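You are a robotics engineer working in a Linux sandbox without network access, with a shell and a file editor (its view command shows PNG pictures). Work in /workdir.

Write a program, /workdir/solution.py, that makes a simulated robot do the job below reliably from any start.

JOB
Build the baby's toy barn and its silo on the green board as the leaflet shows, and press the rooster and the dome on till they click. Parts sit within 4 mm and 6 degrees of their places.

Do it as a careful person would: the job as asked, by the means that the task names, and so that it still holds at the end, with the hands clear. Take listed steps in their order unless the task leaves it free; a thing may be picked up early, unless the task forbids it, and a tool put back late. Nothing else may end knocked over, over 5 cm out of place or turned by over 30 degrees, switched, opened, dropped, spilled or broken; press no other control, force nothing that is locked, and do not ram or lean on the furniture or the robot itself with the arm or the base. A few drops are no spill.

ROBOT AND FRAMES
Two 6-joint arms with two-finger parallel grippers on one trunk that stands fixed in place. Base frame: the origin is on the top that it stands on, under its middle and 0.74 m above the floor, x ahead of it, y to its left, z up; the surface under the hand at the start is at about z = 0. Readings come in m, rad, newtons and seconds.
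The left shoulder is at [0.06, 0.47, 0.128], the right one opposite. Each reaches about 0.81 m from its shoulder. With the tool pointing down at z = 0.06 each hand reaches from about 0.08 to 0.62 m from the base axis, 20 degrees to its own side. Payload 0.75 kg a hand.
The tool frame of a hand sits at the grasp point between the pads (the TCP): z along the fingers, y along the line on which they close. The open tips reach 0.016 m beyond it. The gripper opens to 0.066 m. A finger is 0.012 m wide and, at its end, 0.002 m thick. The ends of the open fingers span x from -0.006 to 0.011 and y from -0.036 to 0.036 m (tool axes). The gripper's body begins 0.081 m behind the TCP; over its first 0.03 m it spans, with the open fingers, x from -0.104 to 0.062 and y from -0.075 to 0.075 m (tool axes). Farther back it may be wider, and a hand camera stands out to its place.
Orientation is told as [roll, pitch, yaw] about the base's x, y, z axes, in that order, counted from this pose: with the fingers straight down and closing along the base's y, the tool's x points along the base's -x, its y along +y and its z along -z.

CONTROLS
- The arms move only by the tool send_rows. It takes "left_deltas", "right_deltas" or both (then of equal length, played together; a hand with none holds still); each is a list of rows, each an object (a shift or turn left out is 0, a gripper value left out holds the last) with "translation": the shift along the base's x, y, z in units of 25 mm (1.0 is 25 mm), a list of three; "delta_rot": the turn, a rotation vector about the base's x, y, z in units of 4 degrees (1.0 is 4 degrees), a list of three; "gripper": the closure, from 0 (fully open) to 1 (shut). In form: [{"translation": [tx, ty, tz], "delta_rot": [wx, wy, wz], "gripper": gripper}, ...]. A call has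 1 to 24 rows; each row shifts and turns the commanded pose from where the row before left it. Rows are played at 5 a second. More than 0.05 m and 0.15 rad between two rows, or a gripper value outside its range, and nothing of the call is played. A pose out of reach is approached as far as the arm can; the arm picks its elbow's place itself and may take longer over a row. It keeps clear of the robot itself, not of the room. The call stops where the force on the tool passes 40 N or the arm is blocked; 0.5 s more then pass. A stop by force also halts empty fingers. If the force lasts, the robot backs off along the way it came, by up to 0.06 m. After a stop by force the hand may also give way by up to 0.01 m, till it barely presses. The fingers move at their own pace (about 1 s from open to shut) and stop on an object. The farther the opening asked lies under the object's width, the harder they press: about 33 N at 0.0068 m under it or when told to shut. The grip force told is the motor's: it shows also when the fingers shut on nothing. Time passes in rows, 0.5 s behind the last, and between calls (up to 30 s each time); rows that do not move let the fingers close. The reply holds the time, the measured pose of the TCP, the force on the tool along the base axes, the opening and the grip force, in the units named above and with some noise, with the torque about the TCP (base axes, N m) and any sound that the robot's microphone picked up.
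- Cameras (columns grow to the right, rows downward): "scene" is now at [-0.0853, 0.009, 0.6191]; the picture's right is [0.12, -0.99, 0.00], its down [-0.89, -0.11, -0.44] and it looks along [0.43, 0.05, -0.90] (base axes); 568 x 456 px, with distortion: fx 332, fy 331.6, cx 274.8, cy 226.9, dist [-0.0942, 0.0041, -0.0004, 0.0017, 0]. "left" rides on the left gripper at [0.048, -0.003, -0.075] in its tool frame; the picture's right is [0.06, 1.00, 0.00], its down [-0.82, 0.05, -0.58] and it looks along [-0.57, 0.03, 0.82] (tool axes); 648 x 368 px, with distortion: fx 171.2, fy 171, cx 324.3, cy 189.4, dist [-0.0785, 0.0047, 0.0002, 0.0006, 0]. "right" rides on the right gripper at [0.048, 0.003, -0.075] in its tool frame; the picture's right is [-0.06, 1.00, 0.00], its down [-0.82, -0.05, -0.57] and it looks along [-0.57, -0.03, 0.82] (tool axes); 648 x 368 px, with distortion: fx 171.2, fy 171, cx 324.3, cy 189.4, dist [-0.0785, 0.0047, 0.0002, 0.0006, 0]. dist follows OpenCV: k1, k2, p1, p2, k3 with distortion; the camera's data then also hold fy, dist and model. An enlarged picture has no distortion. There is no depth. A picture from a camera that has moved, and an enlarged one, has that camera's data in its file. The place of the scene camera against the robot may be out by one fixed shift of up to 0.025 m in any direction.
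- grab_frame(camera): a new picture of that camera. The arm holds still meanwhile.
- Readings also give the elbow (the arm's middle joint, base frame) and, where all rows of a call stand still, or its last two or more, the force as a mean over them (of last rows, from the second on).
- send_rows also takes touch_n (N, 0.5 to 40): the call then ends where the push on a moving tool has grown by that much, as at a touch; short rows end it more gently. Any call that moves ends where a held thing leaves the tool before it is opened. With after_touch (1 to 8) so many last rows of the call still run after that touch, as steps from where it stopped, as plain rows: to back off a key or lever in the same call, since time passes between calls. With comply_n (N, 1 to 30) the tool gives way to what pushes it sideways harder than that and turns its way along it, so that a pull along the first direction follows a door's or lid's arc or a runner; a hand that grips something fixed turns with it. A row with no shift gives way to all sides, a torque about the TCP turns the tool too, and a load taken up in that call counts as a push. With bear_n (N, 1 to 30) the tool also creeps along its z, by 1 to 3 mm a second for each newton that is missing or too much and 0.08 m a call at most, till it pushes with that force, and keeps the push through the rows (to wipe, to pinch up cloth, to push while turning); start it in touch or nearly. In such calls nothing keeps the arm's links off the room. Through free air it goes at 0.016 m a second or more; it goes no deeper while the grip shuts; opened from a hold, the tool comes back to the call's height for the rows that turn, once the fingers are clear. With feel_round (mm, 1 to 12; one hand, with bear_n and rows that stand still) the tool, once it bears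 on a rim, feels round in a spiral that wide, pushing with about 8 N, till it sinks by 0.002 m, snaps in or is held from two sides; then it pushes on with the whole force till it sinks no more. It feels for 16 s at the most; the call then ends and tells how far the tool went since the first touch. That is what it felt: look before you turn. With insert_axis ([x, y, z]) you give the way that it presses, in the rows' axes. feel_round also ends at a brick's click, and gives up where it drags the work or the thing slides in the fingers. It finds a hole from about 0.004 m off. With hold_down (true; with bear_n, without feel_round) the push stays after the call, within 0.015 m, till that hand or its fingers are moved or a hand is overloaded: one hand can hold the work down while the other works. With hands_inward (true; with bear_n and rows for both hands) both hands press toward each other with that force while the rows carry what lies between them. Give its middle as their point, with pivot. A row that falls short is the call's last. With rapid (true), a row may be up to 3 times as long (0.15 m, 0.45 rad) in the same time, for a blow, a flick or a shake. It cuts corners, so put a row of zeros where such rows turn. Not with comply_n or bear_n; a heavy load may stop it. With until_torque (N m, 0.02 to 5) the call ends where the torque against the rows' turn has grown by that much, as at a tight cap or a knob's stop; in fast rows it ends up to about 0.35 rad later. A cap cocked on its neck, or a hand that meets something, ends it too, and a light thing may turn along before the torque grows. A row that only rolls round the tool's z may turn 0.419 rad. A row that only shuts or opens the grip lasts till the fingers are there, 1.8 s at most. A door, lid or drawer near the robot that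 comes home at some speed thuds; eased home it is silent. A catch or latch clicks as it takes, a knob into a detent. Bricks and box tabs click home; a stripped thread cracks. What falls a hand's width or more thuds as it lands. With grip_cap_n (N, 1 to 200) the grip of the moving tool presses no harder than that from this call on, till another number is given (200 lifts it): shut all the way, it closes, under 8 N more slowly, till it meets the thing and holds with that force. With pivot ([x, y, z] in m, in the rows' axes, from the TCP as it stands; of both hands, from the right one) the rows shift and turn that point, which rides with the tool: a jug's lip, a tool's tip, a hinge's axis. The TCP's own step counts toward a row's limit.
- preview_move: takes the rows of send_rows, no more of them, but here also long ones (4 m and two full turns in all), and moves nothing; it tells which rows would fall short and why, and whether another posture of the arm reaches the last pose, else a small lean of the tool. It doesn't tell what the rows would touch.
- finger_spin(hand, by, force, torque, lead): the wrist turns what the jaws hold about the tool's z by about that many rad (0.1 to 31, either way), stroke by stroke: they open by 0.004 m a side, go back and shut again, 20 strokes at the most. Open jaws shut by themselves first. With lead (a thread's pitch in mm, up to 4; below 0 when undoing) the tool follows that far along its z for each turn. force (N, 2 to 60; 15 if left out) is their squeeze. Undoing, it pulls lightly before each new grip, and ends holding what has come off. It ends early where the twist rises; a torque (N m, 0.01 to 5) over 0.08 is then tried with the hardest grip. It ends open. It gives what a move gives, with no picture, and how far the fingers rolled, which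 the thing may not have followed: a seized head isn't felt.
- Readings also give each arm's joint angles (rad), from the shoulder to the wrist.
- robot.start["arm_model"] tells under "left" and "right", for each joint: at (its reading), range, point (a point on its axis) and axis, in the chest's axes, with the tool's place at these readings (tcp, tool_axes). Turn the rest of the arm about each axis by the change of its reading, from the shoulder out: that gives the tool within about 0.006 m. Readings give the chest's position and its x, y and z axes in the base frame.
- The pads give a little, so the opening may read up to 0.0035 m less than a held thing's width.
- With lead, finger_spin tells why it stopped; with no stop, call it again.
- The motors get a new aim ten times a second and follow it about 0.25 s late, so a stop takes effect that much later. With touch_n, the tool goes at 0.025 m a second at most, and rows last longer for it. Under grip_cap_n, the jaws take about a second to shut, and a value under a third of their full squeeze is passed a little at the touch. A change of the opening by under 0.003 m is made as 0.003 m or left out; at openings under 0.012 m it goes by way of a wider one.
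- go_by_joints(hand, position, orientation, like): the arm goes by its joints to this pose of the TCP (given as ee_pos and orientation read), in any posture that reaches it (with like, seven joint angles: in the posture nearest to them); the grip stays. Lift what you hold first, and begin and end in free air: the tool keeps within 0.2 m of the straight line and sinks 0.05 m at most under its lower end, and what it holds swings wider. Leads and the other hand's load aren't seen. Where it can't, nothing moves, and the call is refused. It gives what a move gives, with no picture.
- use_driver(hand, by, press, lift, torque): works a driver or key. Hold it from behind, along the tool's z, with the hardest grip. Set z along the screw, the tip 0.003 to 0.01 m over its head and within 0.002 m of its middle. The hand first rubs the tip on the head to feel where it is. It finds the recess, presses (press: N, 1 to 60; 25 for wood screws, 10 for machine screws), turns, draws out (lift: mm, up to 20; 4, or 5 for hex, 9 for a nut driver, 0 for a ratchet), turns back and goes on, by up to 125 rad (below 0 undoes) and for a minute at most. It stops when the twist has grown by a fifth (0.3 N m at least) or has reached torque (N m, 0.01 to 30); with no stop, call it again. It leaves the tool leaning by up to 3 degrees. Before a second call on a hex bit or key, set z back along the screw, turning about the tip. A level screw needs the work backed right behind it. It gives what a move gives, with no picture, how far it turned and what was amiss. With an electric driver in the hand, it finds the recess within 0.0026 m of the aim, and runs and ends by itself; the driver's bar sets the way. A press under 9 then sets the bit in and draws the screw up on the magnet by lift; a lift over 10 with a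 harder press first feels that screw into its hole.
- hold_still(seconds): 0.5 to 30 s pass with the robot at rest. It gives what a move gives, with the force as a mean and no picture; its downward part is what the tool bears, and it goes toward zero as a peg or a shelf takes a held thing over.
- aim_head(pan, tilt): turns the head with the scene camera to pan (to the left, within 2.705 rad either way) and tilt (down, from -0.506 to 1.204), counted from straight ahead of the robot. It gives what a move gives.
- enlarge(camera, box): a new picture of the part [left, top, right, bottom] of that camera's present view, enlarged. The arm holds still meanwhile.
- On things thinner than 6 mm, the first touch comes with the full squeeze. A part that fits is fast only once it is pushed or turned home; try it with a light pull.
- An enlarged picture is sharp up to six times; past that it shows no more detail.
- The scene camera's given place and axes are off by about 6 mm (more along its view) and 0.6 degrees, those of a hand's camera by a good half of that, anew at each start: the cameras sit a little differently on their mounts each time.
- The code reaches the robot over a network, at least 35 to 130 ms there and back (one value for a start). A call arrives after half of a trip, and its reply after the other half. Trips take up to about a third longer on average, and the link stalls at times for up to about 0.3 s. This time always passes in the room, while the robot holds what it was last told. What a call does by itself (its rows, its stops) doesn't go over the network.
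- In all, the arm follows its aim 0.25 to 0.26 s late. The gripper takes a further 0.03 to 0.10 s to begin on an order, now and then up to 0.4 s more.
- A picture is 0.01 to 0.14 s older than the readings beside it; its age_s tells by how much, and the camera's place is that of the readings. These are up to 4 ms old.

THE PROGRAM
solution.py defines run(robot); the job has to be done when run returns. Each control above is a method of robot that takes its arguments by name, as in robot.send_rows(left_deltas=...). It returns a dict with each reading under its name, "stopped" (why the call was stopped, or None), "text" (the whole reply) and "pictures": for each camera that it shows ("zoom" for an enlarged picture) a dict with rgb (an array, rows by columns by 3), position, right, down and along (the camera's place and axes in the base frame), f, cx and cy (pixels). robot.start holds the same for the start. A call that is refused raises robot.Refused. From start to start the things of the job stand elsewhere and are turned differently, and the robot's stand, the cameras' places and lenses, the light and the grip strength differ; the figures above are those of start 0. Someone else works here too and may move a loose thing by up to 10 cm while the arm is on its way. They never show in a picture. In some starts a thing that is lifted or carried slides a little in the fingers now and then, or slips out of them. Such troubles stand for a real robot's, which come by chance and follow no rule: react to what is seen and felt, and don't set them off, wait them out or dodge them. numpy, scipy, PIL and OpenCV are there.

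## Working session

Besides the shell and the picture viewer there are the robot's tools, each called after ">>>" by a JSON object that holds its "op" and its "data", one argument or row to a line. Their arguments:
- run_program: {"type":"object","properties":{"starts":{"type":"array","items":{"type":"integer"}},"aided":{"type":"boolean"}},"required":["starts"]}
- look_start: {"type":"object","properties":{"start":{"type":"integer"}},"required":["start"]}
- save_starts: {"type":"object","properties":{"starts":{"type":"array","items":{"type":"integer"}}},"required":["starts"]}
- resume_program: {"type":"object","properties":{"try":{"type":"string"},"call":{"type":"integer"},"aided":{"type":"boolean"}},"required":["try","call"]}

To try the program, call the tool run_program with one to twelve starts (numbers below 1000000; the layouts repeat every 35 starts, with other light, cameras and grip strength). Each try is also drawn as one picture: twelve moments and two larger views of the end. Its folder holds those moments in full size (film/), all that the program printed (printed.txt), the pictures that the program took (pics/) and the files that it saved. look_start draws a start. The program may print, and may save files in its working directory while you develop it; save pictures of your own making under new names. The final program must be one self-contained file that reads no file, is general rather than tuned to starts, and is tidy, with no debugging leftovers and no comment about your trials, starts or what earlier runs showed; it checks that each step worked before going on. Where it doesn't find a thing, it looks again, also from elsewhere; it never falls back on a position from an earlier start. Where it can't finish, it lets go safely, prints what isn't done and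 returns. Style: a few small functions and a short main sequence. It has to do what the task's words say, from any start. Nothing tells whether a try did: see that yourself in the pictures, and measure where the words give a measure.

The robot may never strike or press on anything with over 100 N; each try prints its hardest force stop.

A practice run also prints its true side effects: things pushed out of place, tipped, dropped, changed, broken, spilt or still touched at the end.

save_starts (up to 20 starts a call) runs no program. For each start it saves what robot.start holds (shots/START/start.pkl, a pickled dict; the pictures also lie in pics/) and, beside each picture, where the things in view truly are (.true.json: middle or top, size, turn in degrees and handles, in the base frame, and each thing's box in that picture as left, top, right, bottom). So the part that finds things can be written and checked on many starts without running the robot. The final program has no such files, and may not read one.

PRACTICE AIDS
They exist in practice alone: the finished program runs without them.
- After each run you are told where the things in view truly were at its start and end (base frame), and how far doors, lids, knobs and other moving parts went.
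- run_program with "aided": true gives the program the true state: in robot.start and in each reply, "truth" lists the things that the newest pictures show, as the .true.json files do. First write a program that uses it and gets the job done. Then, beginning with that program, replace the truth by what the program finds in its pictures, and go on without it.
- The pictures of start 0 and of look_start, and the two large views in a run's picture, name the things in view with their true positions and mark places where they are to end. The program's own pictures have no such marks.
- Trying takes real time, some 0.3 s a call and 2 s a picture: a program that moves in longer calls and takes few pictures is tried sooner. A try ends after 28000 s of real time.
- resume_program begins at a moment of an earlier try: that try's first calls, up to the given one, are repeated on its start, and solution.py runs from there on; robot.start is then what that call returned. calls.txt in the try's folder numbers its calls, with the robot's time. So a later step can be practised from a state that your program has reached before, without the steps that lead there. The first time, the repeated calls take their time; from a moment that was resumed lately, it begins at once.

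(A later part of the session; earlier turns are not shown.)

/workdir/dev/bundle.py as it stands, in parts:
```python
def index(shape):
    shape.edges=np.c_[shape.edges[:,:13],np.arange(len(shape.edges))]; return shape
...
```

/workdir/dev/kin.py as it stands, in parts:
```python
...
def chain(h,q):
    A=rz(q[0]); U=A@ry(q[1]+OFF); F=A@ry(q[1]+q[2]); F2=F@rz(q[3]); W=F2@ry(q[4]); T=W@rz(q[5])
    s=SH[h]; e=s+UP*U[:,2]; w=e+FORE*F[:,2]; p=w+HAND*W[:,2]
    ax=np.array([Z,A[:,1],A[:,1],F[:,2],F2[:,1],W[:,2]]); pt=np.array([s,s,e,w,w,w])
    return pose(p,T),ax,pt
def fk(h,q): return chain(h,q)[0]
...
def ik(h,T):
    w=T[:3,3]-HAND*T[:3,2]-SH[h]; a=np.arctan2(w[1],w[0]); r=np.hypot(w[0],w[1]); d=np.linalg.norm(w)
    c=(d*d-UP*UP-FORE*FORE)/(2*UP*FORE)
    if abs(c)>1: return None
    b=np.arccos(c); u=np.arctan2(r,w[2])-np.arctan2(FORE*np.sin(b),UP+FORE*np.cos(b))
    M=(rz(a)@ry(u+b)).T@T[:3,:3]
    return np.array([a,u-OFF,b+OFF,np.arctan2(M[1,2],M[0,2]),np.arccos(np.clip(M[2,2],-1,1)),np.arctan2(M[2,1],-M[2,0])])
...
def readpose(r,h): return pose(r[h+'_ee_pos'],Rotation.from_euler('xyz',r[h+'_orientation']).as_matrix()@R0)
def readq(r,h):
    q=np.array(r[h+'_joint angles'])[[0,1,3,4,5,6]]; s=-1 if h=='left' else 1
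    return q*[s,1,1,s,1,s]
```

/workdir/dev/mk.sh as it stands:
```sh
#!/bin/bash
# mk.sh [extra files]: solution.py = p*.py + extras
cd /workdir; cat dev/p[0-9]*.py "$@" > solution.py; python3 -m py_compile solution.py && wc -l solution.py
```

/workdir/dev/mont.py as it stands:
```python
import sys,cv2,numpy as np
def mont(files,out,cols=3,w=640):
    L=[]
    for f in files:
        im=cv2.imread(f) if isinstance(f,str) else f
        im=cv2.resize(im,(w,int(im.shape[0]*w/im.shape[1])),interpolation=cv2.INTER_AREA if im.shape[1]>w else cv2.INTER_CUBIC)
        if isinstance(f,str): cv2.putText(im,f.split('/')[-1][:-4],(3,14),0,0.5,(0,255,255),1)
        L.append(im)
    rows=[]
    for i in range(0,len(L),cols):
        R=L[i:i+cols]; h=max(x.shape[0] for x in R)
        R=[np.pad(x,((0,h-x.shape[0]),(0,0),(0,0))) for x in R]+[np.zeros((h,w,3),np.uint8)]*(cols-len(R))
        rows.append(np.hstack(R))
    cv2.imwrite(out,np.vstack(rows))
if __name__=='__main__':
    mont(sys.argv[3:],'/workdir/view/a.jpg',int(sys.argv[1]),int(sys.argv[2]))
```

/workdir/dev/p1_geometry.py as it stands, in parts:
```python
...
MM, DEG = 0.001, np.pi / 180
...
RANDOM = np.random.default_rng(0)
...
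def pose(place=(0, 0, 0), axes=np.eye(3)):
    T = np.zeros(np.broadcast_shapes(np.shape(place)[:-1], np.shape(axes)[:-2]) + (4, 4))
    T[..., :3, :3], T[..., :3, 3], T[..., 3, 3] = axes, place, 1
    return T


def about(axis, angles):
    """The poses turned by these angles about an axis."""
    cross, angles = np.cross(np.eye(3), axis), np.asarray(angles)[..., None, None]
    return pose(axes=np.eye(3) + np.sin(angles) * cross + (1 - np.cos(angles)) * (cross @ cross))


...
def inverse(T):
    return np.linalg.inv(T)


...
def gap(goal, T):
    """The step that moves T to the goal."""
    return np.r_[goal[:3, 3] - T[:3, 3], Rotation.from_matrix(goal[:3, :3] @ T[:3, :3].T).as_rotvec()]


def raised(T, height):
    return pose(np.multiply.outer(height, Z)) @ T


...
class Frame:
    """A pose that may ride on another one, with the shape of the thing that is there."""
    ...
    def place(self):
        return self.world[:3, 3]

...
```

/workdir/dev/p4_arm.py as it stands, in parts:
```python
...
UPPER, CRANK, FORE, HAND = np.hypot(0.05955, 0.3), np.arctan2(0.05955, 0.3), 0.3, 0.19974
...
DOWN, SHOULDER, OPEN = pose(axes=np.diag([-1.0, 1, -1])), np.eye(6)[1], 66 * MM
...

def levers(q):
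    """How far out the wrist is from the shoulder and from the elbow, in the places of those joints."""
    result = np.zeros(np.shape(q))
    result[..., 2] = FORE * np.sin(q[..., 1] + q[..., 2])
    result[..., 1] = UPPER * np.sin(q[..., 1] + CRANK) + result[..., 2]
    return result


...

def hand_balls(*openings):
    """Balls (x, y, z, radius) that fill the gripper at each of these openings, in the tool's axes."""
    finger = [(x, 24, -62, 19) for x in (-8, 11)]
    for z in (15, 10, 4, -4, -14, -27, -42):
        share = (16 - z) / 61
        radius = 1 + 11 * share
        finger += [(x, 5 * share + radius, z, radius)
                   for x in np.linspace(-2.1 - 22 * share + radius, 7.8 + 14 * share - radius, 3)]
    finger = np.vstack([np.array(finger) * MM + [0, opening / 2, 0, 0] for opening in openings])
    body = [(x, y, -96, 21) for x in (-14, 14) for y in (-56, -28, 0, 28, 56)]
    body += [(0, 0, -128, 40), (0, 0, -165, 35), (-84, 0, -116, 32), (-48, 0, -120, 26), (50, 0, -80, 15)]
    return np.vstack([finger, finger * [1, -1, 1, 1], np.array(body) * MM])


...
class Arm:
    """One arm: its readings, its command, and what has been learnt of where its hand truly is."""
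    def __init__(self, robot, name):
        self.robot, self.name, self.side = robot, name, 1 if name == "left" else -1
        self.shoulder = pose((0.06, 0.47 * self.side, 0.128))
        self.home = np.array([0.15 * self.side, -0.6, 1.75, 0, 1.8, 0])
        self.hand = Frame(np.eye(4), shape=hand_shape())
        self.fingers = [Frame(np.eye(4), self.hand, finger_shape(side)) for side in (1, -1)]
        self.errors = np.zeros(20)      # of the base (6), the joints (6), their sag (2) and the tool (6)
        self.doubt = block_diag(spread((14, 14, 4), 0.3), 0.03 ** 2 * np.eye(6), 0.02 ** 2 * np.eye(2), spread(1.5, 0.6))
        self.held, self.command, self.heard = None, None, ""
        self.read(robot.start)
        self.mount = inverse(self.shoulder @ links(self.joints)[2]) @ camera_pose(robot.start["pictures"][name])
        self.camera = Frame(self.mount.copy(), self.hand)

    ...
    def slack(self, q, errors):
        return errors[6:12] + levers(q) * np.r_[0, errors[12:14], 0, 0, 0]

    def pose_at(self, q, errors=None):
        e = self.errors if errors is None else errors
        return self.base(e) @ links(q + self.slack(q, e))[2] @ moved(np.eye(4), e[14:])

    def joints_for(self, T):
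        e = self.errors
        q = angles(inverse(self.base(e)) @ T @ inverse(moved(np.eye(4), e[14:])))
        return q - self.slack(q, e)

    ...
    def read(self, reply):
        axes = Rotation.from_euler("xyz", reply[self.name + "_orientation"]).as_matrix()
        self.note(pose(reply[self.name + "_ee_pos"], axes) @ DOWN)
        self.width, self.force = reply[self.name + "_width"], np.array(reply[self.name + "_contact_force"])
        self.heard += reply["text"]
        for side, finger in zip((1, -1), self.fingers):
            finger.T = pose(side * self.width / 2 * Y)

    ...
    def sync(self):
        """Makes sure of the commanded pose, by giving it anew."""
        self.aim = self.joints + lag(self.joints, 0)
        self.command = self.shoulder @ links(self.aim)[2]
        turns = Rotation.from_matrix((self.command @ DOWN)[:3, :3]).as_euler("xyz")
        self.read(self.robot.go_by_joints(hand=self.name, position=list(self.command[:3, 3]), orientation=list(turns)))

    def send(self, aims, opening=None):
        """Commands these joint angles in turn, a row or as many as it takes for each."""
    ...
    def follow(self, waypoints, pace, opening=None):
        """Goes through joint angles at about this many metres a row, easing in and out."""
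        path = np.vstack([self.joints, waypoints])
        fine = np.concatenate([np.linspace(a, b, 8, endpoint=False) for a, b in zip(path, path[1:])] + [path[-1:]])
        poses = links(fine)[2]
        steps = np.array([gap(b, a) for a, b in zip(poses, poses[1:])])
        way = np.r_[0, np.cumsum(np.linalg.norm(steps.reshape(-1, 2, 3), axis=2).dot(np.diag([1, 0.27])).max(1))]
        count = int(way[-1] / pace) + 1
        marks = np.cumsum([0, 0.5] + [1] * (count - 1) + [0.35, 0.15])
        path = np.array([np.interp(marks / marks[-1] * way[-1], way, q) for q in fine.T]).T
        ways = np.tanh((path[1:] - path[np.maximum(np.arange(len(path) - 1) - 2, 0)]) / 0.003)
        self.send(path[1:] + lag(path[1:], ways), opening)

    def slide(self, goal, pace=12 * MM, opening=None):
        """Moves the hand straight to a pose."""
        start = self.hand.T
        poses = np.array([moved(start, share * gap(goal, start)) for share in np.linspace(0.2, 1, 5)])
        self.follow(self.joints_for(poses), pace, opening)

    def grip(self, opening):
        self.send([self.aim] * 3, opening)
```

>>> {"op": "run_program", "data": {
  "starts": [29],
  "aided": true
}}

```text
start 29: the program ran to its end; ended at 252 s after 226 calls; force stops 0; side effects: none; picture: runs/009_start29/film.png
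truly, at the start (base frame, m): barn board middle [0.237, -0.015, 0.065], turned -90.0 degrees; window wall middle [0.386, 0.237, 0.05], turned -85.0 degrees; end wall middle [0.336, 0.233, 0.05], turned -85.0 degrees; end wall middle [0.286, 0.229, 0.05], turned -85.0 degrees; door wall middle [0.237, 0.225, 0.05], turned -85.0 degrees; corner post middle [0.271, 0.364, 0.055], turned -84.0 degrees; corner post middle [0.327, 0.37, 0.055], turned -84.0 degrees; corner post middle [0.383, 0.376, 0.055], turned -84.0 degrees; corner post middle [0.438, 0.382, 0.055], turned -84.0 degrees; barn roof middle [0.39, -0.315, 0.049], turned -90.0 degrees; silo drum middle [0.138, -0.219, 0.024], turned -143.0 degrees; silo drum middle [0.393, -0.061, 0.024], turned -56.0 degrees; rooster vane middle [0.53, -0.243, 0.006], turned 92.0 degrees; silo dome middle [0.193, -0.324, 0.017], turned -96.0 degrees; slotted stand middle [0.311, 0.231, 0.011], turned -85.0 degrees; barn leaflet middle [0.595, 0.049, 0.133], turned -91.0 degrees
truly, at the end (base frame, m): barn board middle [0.237, -0.015, 0.065], turned -90.0 degrees; window wall middle [0.386, 0.237, 0.05], turned -85.0 degrees; end wall middle [0.336, 0.233, 0.05], turned -85.0 degrees; end wall middle [0.286, 0.229, 0.05], turned -85.0 degrees; door wall middle [0.237, 0.225, 0.05], turned -85.0 degrees; corner post middle [0.271, 0.364, 0.055], turned -84.0 degrees; corner post middle [0.327, 0.37, 0.055], turned -84.0 degrees; corner post middle [0.383, 0.376, 0.055], turned -84.0 degrees; corner post middle [0.438, 0.382, 0.055], turned -84.0 degrees; barn roof middle [0.39, -0.315, 0.049], turned -90.0 degrees; silo drum middle [0.138, -0.219, 0.024], turned -143.0 degrees; silo drum middle [0.393, -0.061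, 0.024], turned -56.0 degrees; rooster vane middle [0.53, -0.243, 0.006], turned 92.0 degrees; silo dome middle [0.193, -0.324, 0.017], turned -96.0 degrees; barn leaflet middle [0.595, 0.049, 0.133], turned -91.0 degrees; slotted stand middle [0.311, 0.231, 0.011], turned -85.0 degrees
   0.8(1.5)  -0.0(0.5)   0.0(0.3)   5.9(2.6)   4.2(0.4)  -0.0(0.3)  -0.0(0.3)   2.8(1.0)   0.8(1.3)
pulse 3 -1   0.8(0.3)  -0.0(0.3)  -0.8(1.1)   0.8(0.3)   1.9(2.7)   1.6(1.3)  -0.0(1.2)   2.8(0.4)   1.6(1.3)   5.2(2.2)
pulse 4 1  -0.9(3.4)   4.0(0.6)   4.0(0.7)  -1.6(1.2)  -1.3(1.9)  -0.2(0.3)   2.7(0.5)  -2.0(1.3)   1.4(1.2)   4.2(1.9)
pulse 4 -1   1.2(1.6)   5.3(3.2)   3.3(1.1)   2.8(0.3)  -0.1(0.4)   3.6(1.5)   6.4(3.4)  11.9(1.9)   7.7(0.6)  12.0(1.8)
drop [-0.2 -4.9  4.3 -0.  -6.8 -0.2] [ 0.3 -0.6 -1.3]
drop [ 0.6 -3.   3.9 -1.2 -6.6  0.6] [ 0.4 -0.7 -1.2]
drop [-0.6 -5.6  2.   0.8 -3.2 -0.5] [ 0.2 -0.3 -0.6]
drop [ 0.4 -6.   1.7 -0.1 -3.2 -0.6] [ 0.4 -0.3 -0.5]
drop [-0.5 -5.1  0.3  0.8 -1.9 -0.5] [ 0.3 -0.4 -0.1]
drop [-0.5 -6.7 -0.1 -0.8 -1.1 -1.5] [-0.2 -0.5  0. ]
q [-127.2   46.8  102.3   29.4  121.4  -61.6] err [-1.1 -2.3  6.2  3.8 -2.  -0. ] [-0.2  0.7 -0.7]
slide [-0.7 -3.4  2.7  4.3  3.3 -6.1] [0.1 1.4 0.9]
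slide [-1.3 -6.9 15.6  0.5 -4.2 -6.2] [-1.1  0.8 -1.2]
slide [ 1.9  2.3  5.5 -2.6  0.7 -3.8] [ 0.3  1.  -3.6]
slide [-0.9 -0.2 14.   1.5 -0.2 -3.2] [-0.7  1.6 -5.1]
slide [-0.9 -0.6  1.6  0.5 -4.7  2.2] [-0.2 -0.7  0.2]
slide [ 0.5 -6.4 11.6 -1.  -6.6  2.6] [-0.3  1.1 -0.3]
pulse 0 1   0.2(3.6)   0.5(4.1)  -0.1(3.5)   1.2(0.4)   1.9(2.4)   1.0(2.9)   3.4(0.9)   3.5(2.1)   4.2(2.8)   4.2(0.6)
pulse 0 -1   1.0(1.6)   1.7(0.7)   1.2(1.1)   1.0(2.0)   1.6(3.5)   4.4(2.9)   3.8(3.8)   3.8(1.7)   4.9(1.9)   3.6(2.1)
pulse 2 1   8.8(1.3)  10.2(1.3)   5.3(2.7)   8.4(1.2)   5.5(1.3)   5.2(1.5)   6.4(1.7)   9.7(1.6)  11.0(2.0)   3.6(2.3)
pulse 2 -1  -4.3(3.5)  -7.4(5.3)  -1.2(1.2)  -0.8(2.0)   1.4(2.1)   0.9(1.9)   2.6(1.9)  -0.6(1.8)  -5.1(5.6)   1.8(3.8)
pulse 3 1   0.3(3.2)   1.7(1.2)   2.0(1.6)   4.5(1.5)   5.1(0.8)   5.9(2.5)   2.3(0.7)   3.9(1.2)   2.3(1.0)   4.4(0.7)
pulse 3 -1  -0.1(0.8)   1.5(2.4)  -0.0(0.6)  -0.0(0.0)  -0.1(0.8)  -0.1(0.4)   2.9(1.4)   5.5(2.1)   5.3(0.5)  -0.2(2.3)
pulse 4 1   1.1(1.0)  -0.4(3.7)  -1.1(1.9)  -0.4(6.4)   1.7(1.1)   3.1(1.5)   7.0(1.9)   5.8(1.8)   2.5(1.1)   5.2(3.5)
pulse 4 -1   3.6(2.8)   1.4(1.7)   0.3(0.5)  -0.3(0.3)   0.9(0.8)   0.5(1.8)  -2.9(1.9)  -0.3(0.3)  -2.3(3.2)   5.1(1.4)
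drop [-0.2 -5.4  3.5 -0.1  0.1  0.5] [-0.4  0.7 -1.5]
drop [ 0.2 -3.7  0.4  0.2  0.5 -0.6] [ 0.1  0.3 -0.2]
drop [-0.  -6.   4.2  0.  -1.1 -0.3] [-0.2  0.6 -1.6]
drop [ 0.6 -2.9  0.4 -1.7 -1.5  1.8] [-0.  -0.3 -0.1]
drop [-0.2 -4.9  5.1  0.5 -1.6  0.5] [-0.2  0.7 -1.9]
drop [ 0.3 -2.7  2.5 -1.7 -0.3  2. ] [-0.4  0.4 -1.1]
```

```bash
cd /workdir; head -16 runs/009_start29/printed.txt; sed -n 1,12p runs/009_start29/calls.txt | cut -c1-200
```

```text
home [-0.1  2.8 -4.7  1.5  8.5  3.2] [248.7 498.8 336.3]
q [-97.   22.4 130.6   0.  161.2 -62.1] err [ 0.2 -2.4 -1.7  0.7 -0.4 -2.8] [0.3 0.  1.5]
slide [-1.2 -7.   7.   0.7 -4.4  2.8] [-0.9  0.6  0.9]
slide [ 1.  -4.5  1.7 -0.9 -2.7  4.9] [0.1 0.3 1.5]
slide [-0.6  5.  -2.7  0.7  0.4  4.3] [ 0.4 -0.7 -1.3]
slide [ 1.6  6.1  0.1  1.2 -1.4  3.6] [ 1.2 -0.2 -2.6]
slide [ 0.3  3.  -1.1  0.7 -2.6  2.2] [ 0.7 -0.7 -0.9]
slide [-2.4  0.1 -3.9  2.8  3.5 -2.4] [-0.4 -0.3  1.1]
pulse 0 1   3.3(1.2)   2.2(0.7)   2.6(1.6)   2.1(0.5)   2.5(1.4)   0.8(2.9)   1.0(2.8)   1.0(0.9)   4.0(1.5)   2.3(2.8)
pulse 0 -1   0.0(1.6)   0.8(0.4)   0.8(0.7)   1.9(0.6)   3.3(1.0)   4.8(2.2)   3.0(1.7)   6.6(2.8)   3.5(0.8)   3.8(1.3)
pulse 2 1   1.7(1.6)   0.2(0.3)   0.9(1.6)   3.5(1.1)   5.3(0.6)   1.8(1.5)   4.2(1.6)   3.6(1.1)   4.5(0.7)   6.9(0.8)
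pulse 2 -1  -3.6(4.7)  -0.6(1.1)   3.7(2.0)   1.2(1.7)   2.7(1.5)   5.7(1.0)   1.1(2.3)  -1.2(3.6)   3.1(1.0)   2.3(1.7)
pulse 3 1   2.2(0.5)   0.8(1.5)  -0.0(0.5)   0.0(0.3)   5.9(2.6)   4.2(0.4)  -0.0(0.3)  -0.0(0.3)   2.8(1.0)   0.8(1.3)
pulse 3 -1   0.8(0.3)  -0.0(0.3)  -0.8(1.1)   0.8(0.3)   1.9(2.7)   1.6(1.3)  -0.0(1.2)   2.8(0.4)   1.6(1.3)   5.2(2.2)
pulse 4 1  -0.9(3.4)   4.0(0.6)   4.0(0.7)  -1.6(1.2)  -1.3(1.9)  -0.2(0.3)   2.7(0.5)  -2.0(1.3)   1.4(1.2)   4.2(1.9)
pulse 4 -1   1.2(1.6)   5.3(3.2)   3.3(1.1)   2.8(0.3)  -0.1(0.4)   3.6(1.5)   6.4(3.4)  11.9(1.9)   7.7(0.6)  12.0(1.8)
1 0.8 s go_by_joints
2 1.6 s go_by_joints
3 4.8 s send_rows
4 8.2 s send_rows
5 11.8 s send_rows
6 13.0 s send_rows
7 14.2 s send_rows
8 16.0 s send_rows
9 18.3 s send_rows
10 19.9 s send_rows
11 21.7 s send_rows
12 22.7 s send_rows
```

```bash
cd /workdir; cat > dev/u3.py <<'E'
exec(open('/workdir/dev/lib.py').read()); exec(open('/workdir/dev/kin.py').read())
log=pickle.load(open('/workdir/runs/007_start29/log.pkl','rb'))
prev={}; R=[]; E=[]
for e in log:
    if e['kind'] not in('move','sync'): continue
    h=e['h']; qc=ik(h,e['cmd']); qr=readq(e['r'],h); E.append(gap(fk(h,qr),readpose(e['r'],h)))
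    if h in prev and abs(qc-prev[h]).max()>0.1:
        T,ax,pt=chain(h,qr); s,el,w=pt[0],pt[2],pt[3]
        ms=[(0.8,(s+el)/2,2),(0.75,(el+w)/2,3),(0.9,w+0.1*T[:3,2]-0.01*T[:3,0],6)]
        tau=[sum(m*9.81*np.cross(p-pt[j],-Z)@ax[j] for m,p,k in ms if j<k) for j in range(6)]
        R.append(np.r_[(qc-qr)*1000,qc-prev[h],tau,h=='left'])
    prev[h]=qc
A=np.array(R); print(np.std(E,0)*1000,np.mean(E,0)*1000)
for j in range(6):
    m=abs(A[:,6+j])>0.04; d=np.sign(A[m,6+j]); t=A[m,12+j]
    M=np.c_[np.ones(m.sum()),t,d,d*abs(t)]; c=np.linalg.lstsq(M,A[m,j],rcond=None)[0]; print(j,m.sum(),'tau',t.mean().round(2),t.std().round(2),c,(M@c-A[m,j]).std())
    M=M[:,1:]; c=np.linalg.lstsq(M,A[m,j],rcond=None)[0]; print('     ',c,(M@c-A[m,j]).std())
E
python3 dev/u3.py
```

```text
[0.32 0.2  0.31 1.05 0.93 1.25] [-0.04  0.    0.04  0.08  0.28 -0.25]
0 48 tau 0.0 0.0 [-0.08  0.    2.89  0.  ] 2.441198597123199
      [0.  2.9 0. ] 2.4412182649893346
1 51 tau 6.46 1.37 [-2.71 -2.81  2.58  2.35] 2.5527252038628014
      [-3.21  3.56  2.24] 2.5934400879930366
2 53 tau 3.83 0.19 [-14.72   2.11  17.61  -2.86] 3.899312746830972
      [-1.71 19.06 -3.21] 3.963914324786448
3 46 tau 0.01 0.27 [-0.25 -9.    1.6   2.14] 2.2094433154798017
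      [-8.88  1.6   2.33] 2.209638328088069
4 53 tau 0.12 0.19 [ 0.17 -6.91  4.63 -0.86] 3.1313924093744734
      [-6.43  4.65 -0.83] 3.132421448378474
5 56 tau -0.0 0.0 [  -0.84 -189.68    3.26  860.06] 2.772377043509617
      [-233.51    3.41  683.09] 2.778027119139525
```

```bash
cd /workdir; python3 - <<'E'
p='/workdir/dev/p4_arm.py'; s=open(p).read()
a=s.index('def levers(q)'); b=s.index('def hand_balls')
s=s[:a]+'''def loads(q):
    """Roughly the torque (N m) that the arm's own weight puts on each joint."""
    q = np.moveaxis(q, -1, 0)
    up, across = np.cos(q[1] + q[2]), np.sin(q[1] + q[2])
    wrist = 0.88 * (across * np.cos(q[4]) + up * np.cos(q[3]) * np.sin(q[4]))
    roll = -0.88 * up * np.sin(q[3]) * np.sin(q[4])
    pitch = 0.88 * (up * np.sin(q[4]) + across * np.cos(q[3]) * np.cos(q[4]))
    elbow = 3.75 * across + wrist
    return np.stack([0 * elbow, 6.15 * np.sin(q[1] + CRANK) + elbow, elbow, roll, pitch, 0 * elbow], -1)


def lag(q, ways):
    """By how much the command has to lead joints that move these ways (-1 to 1), for friction and weight."""
    torques = loads(q)
    friction = [2.9, 0, 0, 2.2, 4.6, 3.3] + abs(torques) * [0, 2.8, 1.75, 0, 0, 0]
    return (ways * friction - torques * [0, 3.2, 1.9, 9, 6.5, 0]) / 1000


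'''+s[b:]
s=s.replace('return errors[6:12] + levers(q) * np.r_[0, errors[12:14], 0, 0, 0]','return errors[6:12] + (loads(q) - [0, 6, 3.5, 0, 0, 0]) * np.r_[0, errors[12:14], 0, 0, 0]')
s=s.replace('0.02 ** 2 * np.eye(2)','0.002 ** 2 * np.eye(2)')
s=s.replace('''        self.held, self.command, self.heard = None, None, ""''','''        self.held, self.command, self.heard, self.bias = None, None, "", np.zeros(6)''')
s=s.replace('''        self.send(path[1:] + lag(path[1:], ways), opening)
''','''        self.send(path[1:] + lag(path[1:], ways) + self.bias, opening)
        self.bias = 0.7 * self.bias + 0.4 * np.clip(path[-1] - self.joints, -0.015, 0.015)
''')
s=s.replace('''    def grip(self, opening):''','''    def settle(self, goal, frame, weights, tries=25):
        """Nudges the joints, a short pulse at a time, till a frame on the hand is near enough to a pose.

        The weights turn its step to that pose into misses, of which 1 is allowed.
        """
        for _ in range(tries):
            miss = weights @ gap(goal, frame.world)
            if abs(miss).max() < 1:
                return True
            ride = inverse(self.hand.T) @ frame.world
            slopes = weights @ np.array([gap(self.pose_at(self.joints + 1e-4 * e) @ ride, frame.world)
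                                         for e in np.eye(6)]).T * 1e4
            step = np.linalg.solve(slopes.T @ slopes + np.diag([1, 1, 1, 0.5, 0.5, 0.2]) * DAMP ** 2, slopes.T @ miss)
            q = self.joints + step
            self.send([q + lag(q, np.tanh(step / 0.0008)) + self.bias + np.clip(PULSE * step, -0.006, 0.006), q + lag(q, 0) + self.bias])
            self.bias += 0.3 * np.clip(q - self.joints, -0.01, 0.01)
        return False

    def grip(self, opening):''')
open(p,'w').write(s)
E
cat > dev/u6.py <<'E'
exec(open('/workdir/dev/lib.py').read()); exec(open('/workdir/dev/kin.py').read())
for k in range(3):
    qr=RANDOM.normal([0,.3,1.2,0,1.5,0],.5); T,ax,pt=chain('left',qr); s,el,w=pt[0],pt[2],pt[3]
    ms=[(0.8,(s+el)/2,2),(0.75,(el+w)/2,3),(0.9,w+0.1*T[:3,2],6)]
    print(np.array([sum(m*9.81*np.cross(p-pt[j],-Z)@ax[j] for m,p,k in ms if j<k) for j in range(6)]),loads(qr))
E
python3 dev/u6.py
cat > dev/x_pulse.py <<'E'


def run(robot):
    global DAMP,PULSE
    np.set_printoptions(precision=1,suppress=True,linewidth=200)
    a=Arm(robot,'left'); b=Arm(robot,'right'); b.sync(); a.sync()
    b.follow([b.home],40*MM); a.follow([a.home],40*MM)
    key=Frame(pose((.04,0,.075)),a.hand); n=[0]; send=a.send; tr=[]
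    def counted(*x,**k): n[0]+=1; send(*x,**k); tr.append(key.place.copy())
    a.send=counted
    for p,yaw,tilt in (((.3,.12,.22),-20,0),((.28,-.06,.22),-40,30)):
        T=pose(p)@about(Z,yaw*DEG)@about(Y,-tilt*DEG)@DOWN; q=a.joints_for(T); a.follow([q],35*MM)
        for DAMP,PULSE in ((300,1),(300,0.3),(600,1)):
          for k in range(5):
            T2=pose(RANDOM.normal(0,.01,3))@T; a.slide(raised(T2,.02)); a.slide(T2); goal=T2@key.T; n[0]=0; del tr[:-1]
            ok=a.settle(goal,key,np.diag(1/np.r_[.35*MM,.35*MM,1.5*MM,.01,.01,.01])); c=n[0]
            errs=' '.join('%.1f'%(np.linalg.norm((t-goal[:3,3])[:2])*1000) for t in tr)
            q0=a.joints.copy(); k0=key.place.copy(); park=a.aim.copy()
            a.send([park+SHOULDER*(lag(q0,1)-lag(q0,0)+x) for x in (.008,.014)])
            print(DAMP,PULSE,ok,c,'drop',(key.place-k0)*1000,'bias',a.bias*1000,errs)
E
dev/mk.sh dev/x_pulse.py
```

```text
[ 0.    6.39  3.83 -0.04  0.14  0.  ] [0.   6.39 3.82 0.01 0.14 0.  ]
[ 0.    9.11  4.04  0.48  0.22 -0.  ] [ 0.    9.11  4.04 -0.02  0.22  0.  ]
[0.   5.69 3.37 0.21 0.79 0.  ] [0.   5.69 3.37 0.21 0.79 0.  ]
945 solution.py
```

```bash
cd /workdir; sed -i 's/roll = -0.88 \* up \* np.sin/roll = -0.88 * across * np.sin/' dev/p4_arm.py; python3 dev/u6.py; dev/mk.sh dev/x_pulse.py
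```

```text
[ 0.    6.39  3.83 -0.04  0.14  0.  ] [ 0.    6.39  3.82 -0.04  0.14  0.  ]
[ 0.    9.11  4.04  0.48  0.22 -0.  ] [0.   9.11 4.04 0.48 0.22 0.  ]
[0.   5.69 3.37 0.21 0.79 0.  ] [0.   5.69 3.37 0.21 0.79 0.  ]
945 solution.py
```

>>> {"op": "run_program", "data": {
  "starts": [29],
  "aided": true
}}

```text
start 29: the program ran to its end; ended at 276 s after 233 calls; force stops 0; side effects: none; picture: runs/010_start29/film.png
truly, at the start (base frame, m): barn board middle [0.237, -0.015, 0.065], turned -90.0 degrees; window wall middle [0.386, 0.237, 0.05], turned -85.0 degrees; end wall middle [0.336, 0.233, 0.05], turned -85.0 degrees; end wall middle [0.286, 0.229, 0.05], turned -85.0 degrees; door wall middle [0.237, 0.225, 0.05], turned -85.0 degrees; corner post middle [0.271, 0.364, 0.055], turned -84.0 degrees; corner post middle [0.327, 0.37, 0.055], turned -84.0 degrees; corner post middle [0.383, 0.376, 0.055], turned -84.0 degrees; corner post middle [0.438, 0.382, 0.055], turned -84.0 degrees; barn roof middle [0.39, -0.315, 0.049], turned -90.0 degrees; silo drum middle [0.138, -0.219, 0.024], turned -143.0 degrees; silo drum middle [0.393, -0.061, 0.024], turned -56.0 degrees; rooster vane middle [0.53, -0.243, 0.006], turned 92.0 degrees; silo dome middle [0.193, -0.324, 0.017], turned -96.0 degrees; slotted stand middle [0.311, 0.231, 0.011], turned -85.0 degrees; barn leaflet middle [0.595, 0.049, 0.133], turned -91.0 degrees
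truly, at the end (base frame, m): barn board middle [0.237, -0.015, 0.065], turned -90.0 degrees; window wall middle [0.386, 0.237, 0.05], turned -85.0 degrees; end wall middle [0.336, 0.233, 0.05], turned -85.0 degrees; end wall middle [0.286, 0.229, 0.05], turned -85.0 degrees; door wall middle [0.237, 0.225, 0.05], turned -85.0 degrees; corner post middle [0.271, 0.364, 0.055], turned -84.0 degrees; corner post middle [0.327, 0.37, 0.055], turned -84.0 degrees; corner post middle [0.383, 0.376, 0.055], turned -84.0 degrees; corner post middle [0.438, 0.382, 0.055], turned -84.0 degrees; barn roof middle [0.39, -0.315, 0.049], turned -90.0 degrees; silo drum middle [0.138, -0.219, 0.024], turned -143.0 degrees; silo drum middle [0.393, -0.061, 0.024], turned -56.0 degrees; rooster vane middle [0.53, -0.243, 0.006], turned 92.0 degrees; silo dome middle [0.193, -0.324, 0.017], turned -96.0 degrees; barn leaflet middle [0.595, 0.049, 0.133], turned -91.0 degrees; slotted stand middle [0.311, 0.231, 0.011], turned -85.0 degrees
1 -0.4 -3.5] bias [-0.1 -3.1  0.2 -0.3  1.4 -0.2] 0.8 0.8 0.5 0.7 0.2
300 0.3 True 1 drop [ 0.1 -0.4 -3. ] bias [ 0.8 -3.6  2.  -0.3 -0.8  1. ] 0.5 0.4
300 0.3 True 0 drop [ 1.2 -1.  -0.4] bias [ 1.8 -3.9  1.7 -1.6 -1.6  3.2] 0.2
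300 0.3 True 2 drop [-0.3 -1.  -4.2] bias [-0.2 -2.8 -2.  -1.5  3.   1.2] 1.1 0.5 0.4
300 0.3 True 3 drop [-0.5 -0.3 -3.6] bias [ 0.3 -3.6 -0.2 -0.5 -0.   2.2] 0.8 0.4 0.6 0.4
300 0.3 True 3 drop [-0.1 -0.9 -3.7] bias [ 1.8 -4.7  2.7 -0.5 -2.8  2.7] 0.9 0.7 0.6 0.4
600 1 True 2 drop [ 0.  -0.2 -3.8] bias [ 0.9 -2.9  0.4 -0.1  0.9  2.5] 1.1 0.9 0.2
600 1 True 3 drop [-0.1 -0.3 -3.8] bias [-1.1 -3.1  1.6 -0.1  0.2  1.7] 0.8 0.6 0.9 0.3
600 1 True 0 drop [-0.1  0.2 -0.7] bias [-0.9 -1.9 -0.7  0.3  1.5  1.1] 0.4
600 1 True 2 drop [ 0.5 -0.3 -4. ] bias [ 0.8 -1.3  0.6  1.2 -0.4  2.3] 0.9 0.5 0.0
600 1 True 0 drop [ 0.  -0.1 -4.6] bias [ 0.8 -4.3  4.3  0.7 -3.9  3. ] 0.3
300 1 True 2 drop [ 0.5 -0.9 -7. ] bias [ 0.1 -1.   1.2 -0.   0.4  1.5] 0.8 0.6 0.2
300 1 True 4 drop [ 0.1  0.5 -7.6] bias [ 0.7 -2.1 -0.8 -0.5  2.2  1. ] 0.5 1.1 0.4 0.7 0.3
300 1 True 11 drop [ 0.  -1.2 -9.4] bias [ 0.5  4.3 -0.6  0.1  0.6  1. ] 1.1 0.5 0.6 0.2 0.5 0.4 0.5 0.2 0.2 0.7 0.5 0.3
300 1 True 7 drop [-0.4  0.7 -7.8] bias [ 1.3 -3.6 -1.8 -0.9  1.8  1.5] 1.0 0.8 0.7 0.4 0.1 0.5 0.3 0.2
300 1 True 9 drop [ 0.2  0.4 -8.9] bias [ 1.7  0.3 -3.5 -1.7  4.   3.9] 0.9 1.1 0.6 0.8 0.5 1.0 1.1 0.7 0.2 0.1
300 0.3 True 8 drop [ 0.1 -0.1 -5.6] bias [ 0.5 -1.5 -1.4 -0.3  2.3  2.1] 1.5 0.2 0.8 0.7 1.0 0.7 0.5 0.4 0.3
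300 0.3 True 1 drop [-0.2 -0.7 -7.8] bias [ 0.6 -1.2 -0.8  0.9  0.7 -0. ] 0.8 0.3
300 0.3 True 7 drop [ 0.  -0.4 -6.7] bias [ 0.9  0.3 -4.9 -1.1  4.2  4. ] 0.6 0.9 0.5 0.9 0.7 0.7 0.6 0.2
300 0.3 True 8 drop [-0.4  0.2 -7.5] bias [ 2.5  2.5 -3.6 -1.   1.   3.6] 1.1 1.0 0.8 1.2 1.1 0.7 0.9 0.4 0.4
300 0.3 True 9 drop [ 0.4 -0.6 -7.6] bias [ 1.2  2.4 -2.1 -0.4 -1.2  3.6] 0.8 0.5 1.0 1.0 0.9 0.8 0.6 0.4 0.6 0.2
600 1 True 14 drop [ 0.  -0.1 -2.9] bias [ 2.1 -5.1 -2.6 -2.   1.9  5.3] 1.2 0.2 0.5 0.7 2.1 0.5 0.3 0.7 0.4 0.5 0.3 0.7 0.2 0.2 0.3
600 1 True 13 drop [  0.3  -0.7 -10.9] bias [ 1.8  3.2  2.3  0.3 -3.5  1.9] 0.7 0.5 0.4 0.7 0.6 0.3 0.7 0.9 0.8 0.6 0.8 0.8 0.8 0.2
600 1 True 5 drop [-0.3  0.  -7.7] bias [ 1.5 -0.9  2.8 -0.6 -2.9  1.5] 0.5 1.3 0.3 0.8 1.1 0.3
600 1 True 1 drop [-0.4 -0.1 -8.5] bias [ 1.3 -1.1  3.1  0.1 -2.2  0.9] 1.5 0.3
600 1 True 10 drop [  0.2  -0.7 -12.6] bias [ 1.6 -0.5  7.1  0.8 -5.2  1. ] 0.5 1.0 0.5 1.0 1.2 0.6 0.3 0.3 0.8 0.3 0.1
```

```bash
cd /workdir; cat runs/010_start29/printed.txt | cut -c1-220
```

```text
300 1 True 2 drop [ 0.1 -0.5 -4.3] bias [ 0.3 -0.3 -1.1  0.1  1.3  0.6] 0.5 0.9 0.3
300 1 True 1 drop [ 0.1 -0.5 -4.3] bias [ 0.5 -1.2  0.1 -1.4  1.   0.2] 0.8 0.1
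300 1 True 3 drop [-0.  -0.1 -4. ] bias [ 0.6 -2.9  0.5 -0.3 -0.1  1.9] 0.8 1.2 0.4 0.2
300 1 True 2 drop [-0.2 -0.8 -3.5] bias [ 1.8 -2.1  0.2 -1.  -0.1  1.1] 1.3 1.0 0.2
300 1 True 4 drop [-0.1 -0.4 -3.5] bias [-0.1 -3.1  0.2 -0.3  1.4 -0.2] 0.8 0.8 0.5 0.7 0.2
300 0.3 True 1 drop [ 0.1 -0.4 -3. ] bias [ 0.8 -3.6  2.  -0.3 -0.8  1. ] 0.5 0.4
300 0.3 True 0 drop [ 1.2 -1.  -0.4] bias [ 1.8 -3.9  1.7 -1.6 -1.6  3.2] 0.2
300 0.3 True 2 drop [-0.3 -1.  -4.2] bias [-0.2 -2.8 -2.  -1.5  3.   1.2] 1.1 0.5 0.4
300 0.3 True 3 drop [-0.5 -0.3 -3.6] bias [ 0.3 -3.6 -0.2 -0.5 -0.   2.2] 0.8 0.4 0.6 0.4
300 0.3 True 3 drop [-0.1 -0.9 -3.7] bias [ 1.8 -4.7  2.7 -0.5 -2.8  2.7] 0.9 0.7 0.6 0.4
600 1 True 2 drop [ 0.  -0.2 -3.8] bias [ 0.9 -2.9  0.4 -0.1  0.9  2.5] 1.1 0.9 0.2
600 1 True 3 drop [-0.1 -0.3 -3.8] bias [-1.1 -3.1  1.6 -0.1  0.2  1.7] 0.8 0.6 0.9 0.3
600 1 True 0 drop [-0.1  0.2 -0.7] bias [-0.9 -1.9 -0.7  0.3  1.5  1.1] 0.4
600 1 True 2 drop [ 0.5 -0.3 -4. ] bias [ 0.8 -1.3  0.6  1.2 -0.4  2.3] 0.9 0.5 0.0
600 1 True 0 drop [ 0.  -0.1 -4.6] bias [ 0.8 -4.3  4.3  0.7 -3.9  3. ] 0.3
300 1 True 2 drop [ 0.5 -0.9 -7. ] bias [ 0.1 -1.   1.2 -0.   0.4  1.5] 0.8 0.6 0.2
300 1 True 4 drop [ 0.1  0.5 -7.6] bias [ 0.7 -2.1 -0.8 -0.5  2.2  1. ] 0.5 1.1 0.4 0.7 0.3
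300 1 True 11 drop [ 0.  -1.2 -9.4] bias [ 0.5  4.3 -0.6  0.1  0.6  1. ] 1.1 0.5 0.6 0.2 0.5 0.4 0.5 0.2 0.2 0.7 0.5 0.3
300 1 True 7 drop [-0.4  0.7 -7.8] bias [ 1.3 -3.6 -1.8 -0.9  1.8  1.5] 1.0 0.8 0.7 0.4 0.1 0.5 0.3 0.2
300 1 True 9 drop [ 0.2  0.4 -8.9] bias [ 1.7  0.3 -3.5 -1.7  4.   3.9] 0.9 1.1 0.6 0.8 0.5 1.0 1.1 0.7 0.2 0.1
300 0.3 True 8 drop [ 0.1 -0.1 -5.6] bias [ 0.5 -1.5 -1.4 -0.3  2.3  2.1] 1.5 0.2 0.8 0.7 1.0 0.7 0.5 0.4 0.3
300 0.3 True 1 drop [-0.2 -0.7 -7.8] bias [ 0.6 -1.2 -0.8  0.9  0.7 -0. ] 0.8 0.3
300 0.3 True 7 drop [ 0.  -0.4 -6.7] bias [ 0.9  0.3 -4.9 -1.1  4.2  4. ] 0.6 0.9 0.5 0.9 0.7 0.7 0.6 0.2
300 0.3 True 8 drop [-0.4  0.2 -7.5] bias [ 2.5  2.5 -3.6 -1.   1.   3.6] 1.1 1.0 0.8 1.2 1.1 0.7 0.9 0.4 0.4
300 0.3 True 9 drop [ 0.4 -0.6 -7.6] bias [ 1.2  2.4 -2.1 -0.4 -1.2  3.6] 0.8 0.5 1.0 1.0 0.9 0.8 0.6 0.4 0.6 0.2
600 1 True 14 drop [ 0.  -0.1 -2.9] bias [ 2.1 -5.1 -2.6 -2.   1.9  5.3] 1.2 0.2 0.5 0.7 2.1 0.5 0.3 0.7 0.4 0.5 0.3 0.7 0.2 0.2 0.3
600 1 True 13 drop [  0.3  -0.7 -10.9] bias [ 1.8  3.2  2.3  0.3 -3.5  1.9] 0.7 0.5 0.4 0.7 0.6 0.3 0.7 0.9 0.8 0.6 0.8 0.8 0.8 0.2
600 1 True 5 drop [-0.3  0.  -7.7] bias [ 1.5 -0.9  2.8 -0.6 -2.9  1.5] 0.5 1.3 0.3 0.8 1.1 0.3
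600 1 True 1 drop [-0.4 -0.1 -8.5] bias [ 1.3 -1.1  3.1  0.1 -2.2  0.9] 1.5 0.3
600 1 True 10 drop [  0.2  -0.7 -12.6] bias [ 1.6 -0.5  7.1  0.8 -5.2  1. ] 0.5 1.0 0.5 1.0 1.2 0.6 0.3 0.3 0.8 0.3 0.1
```

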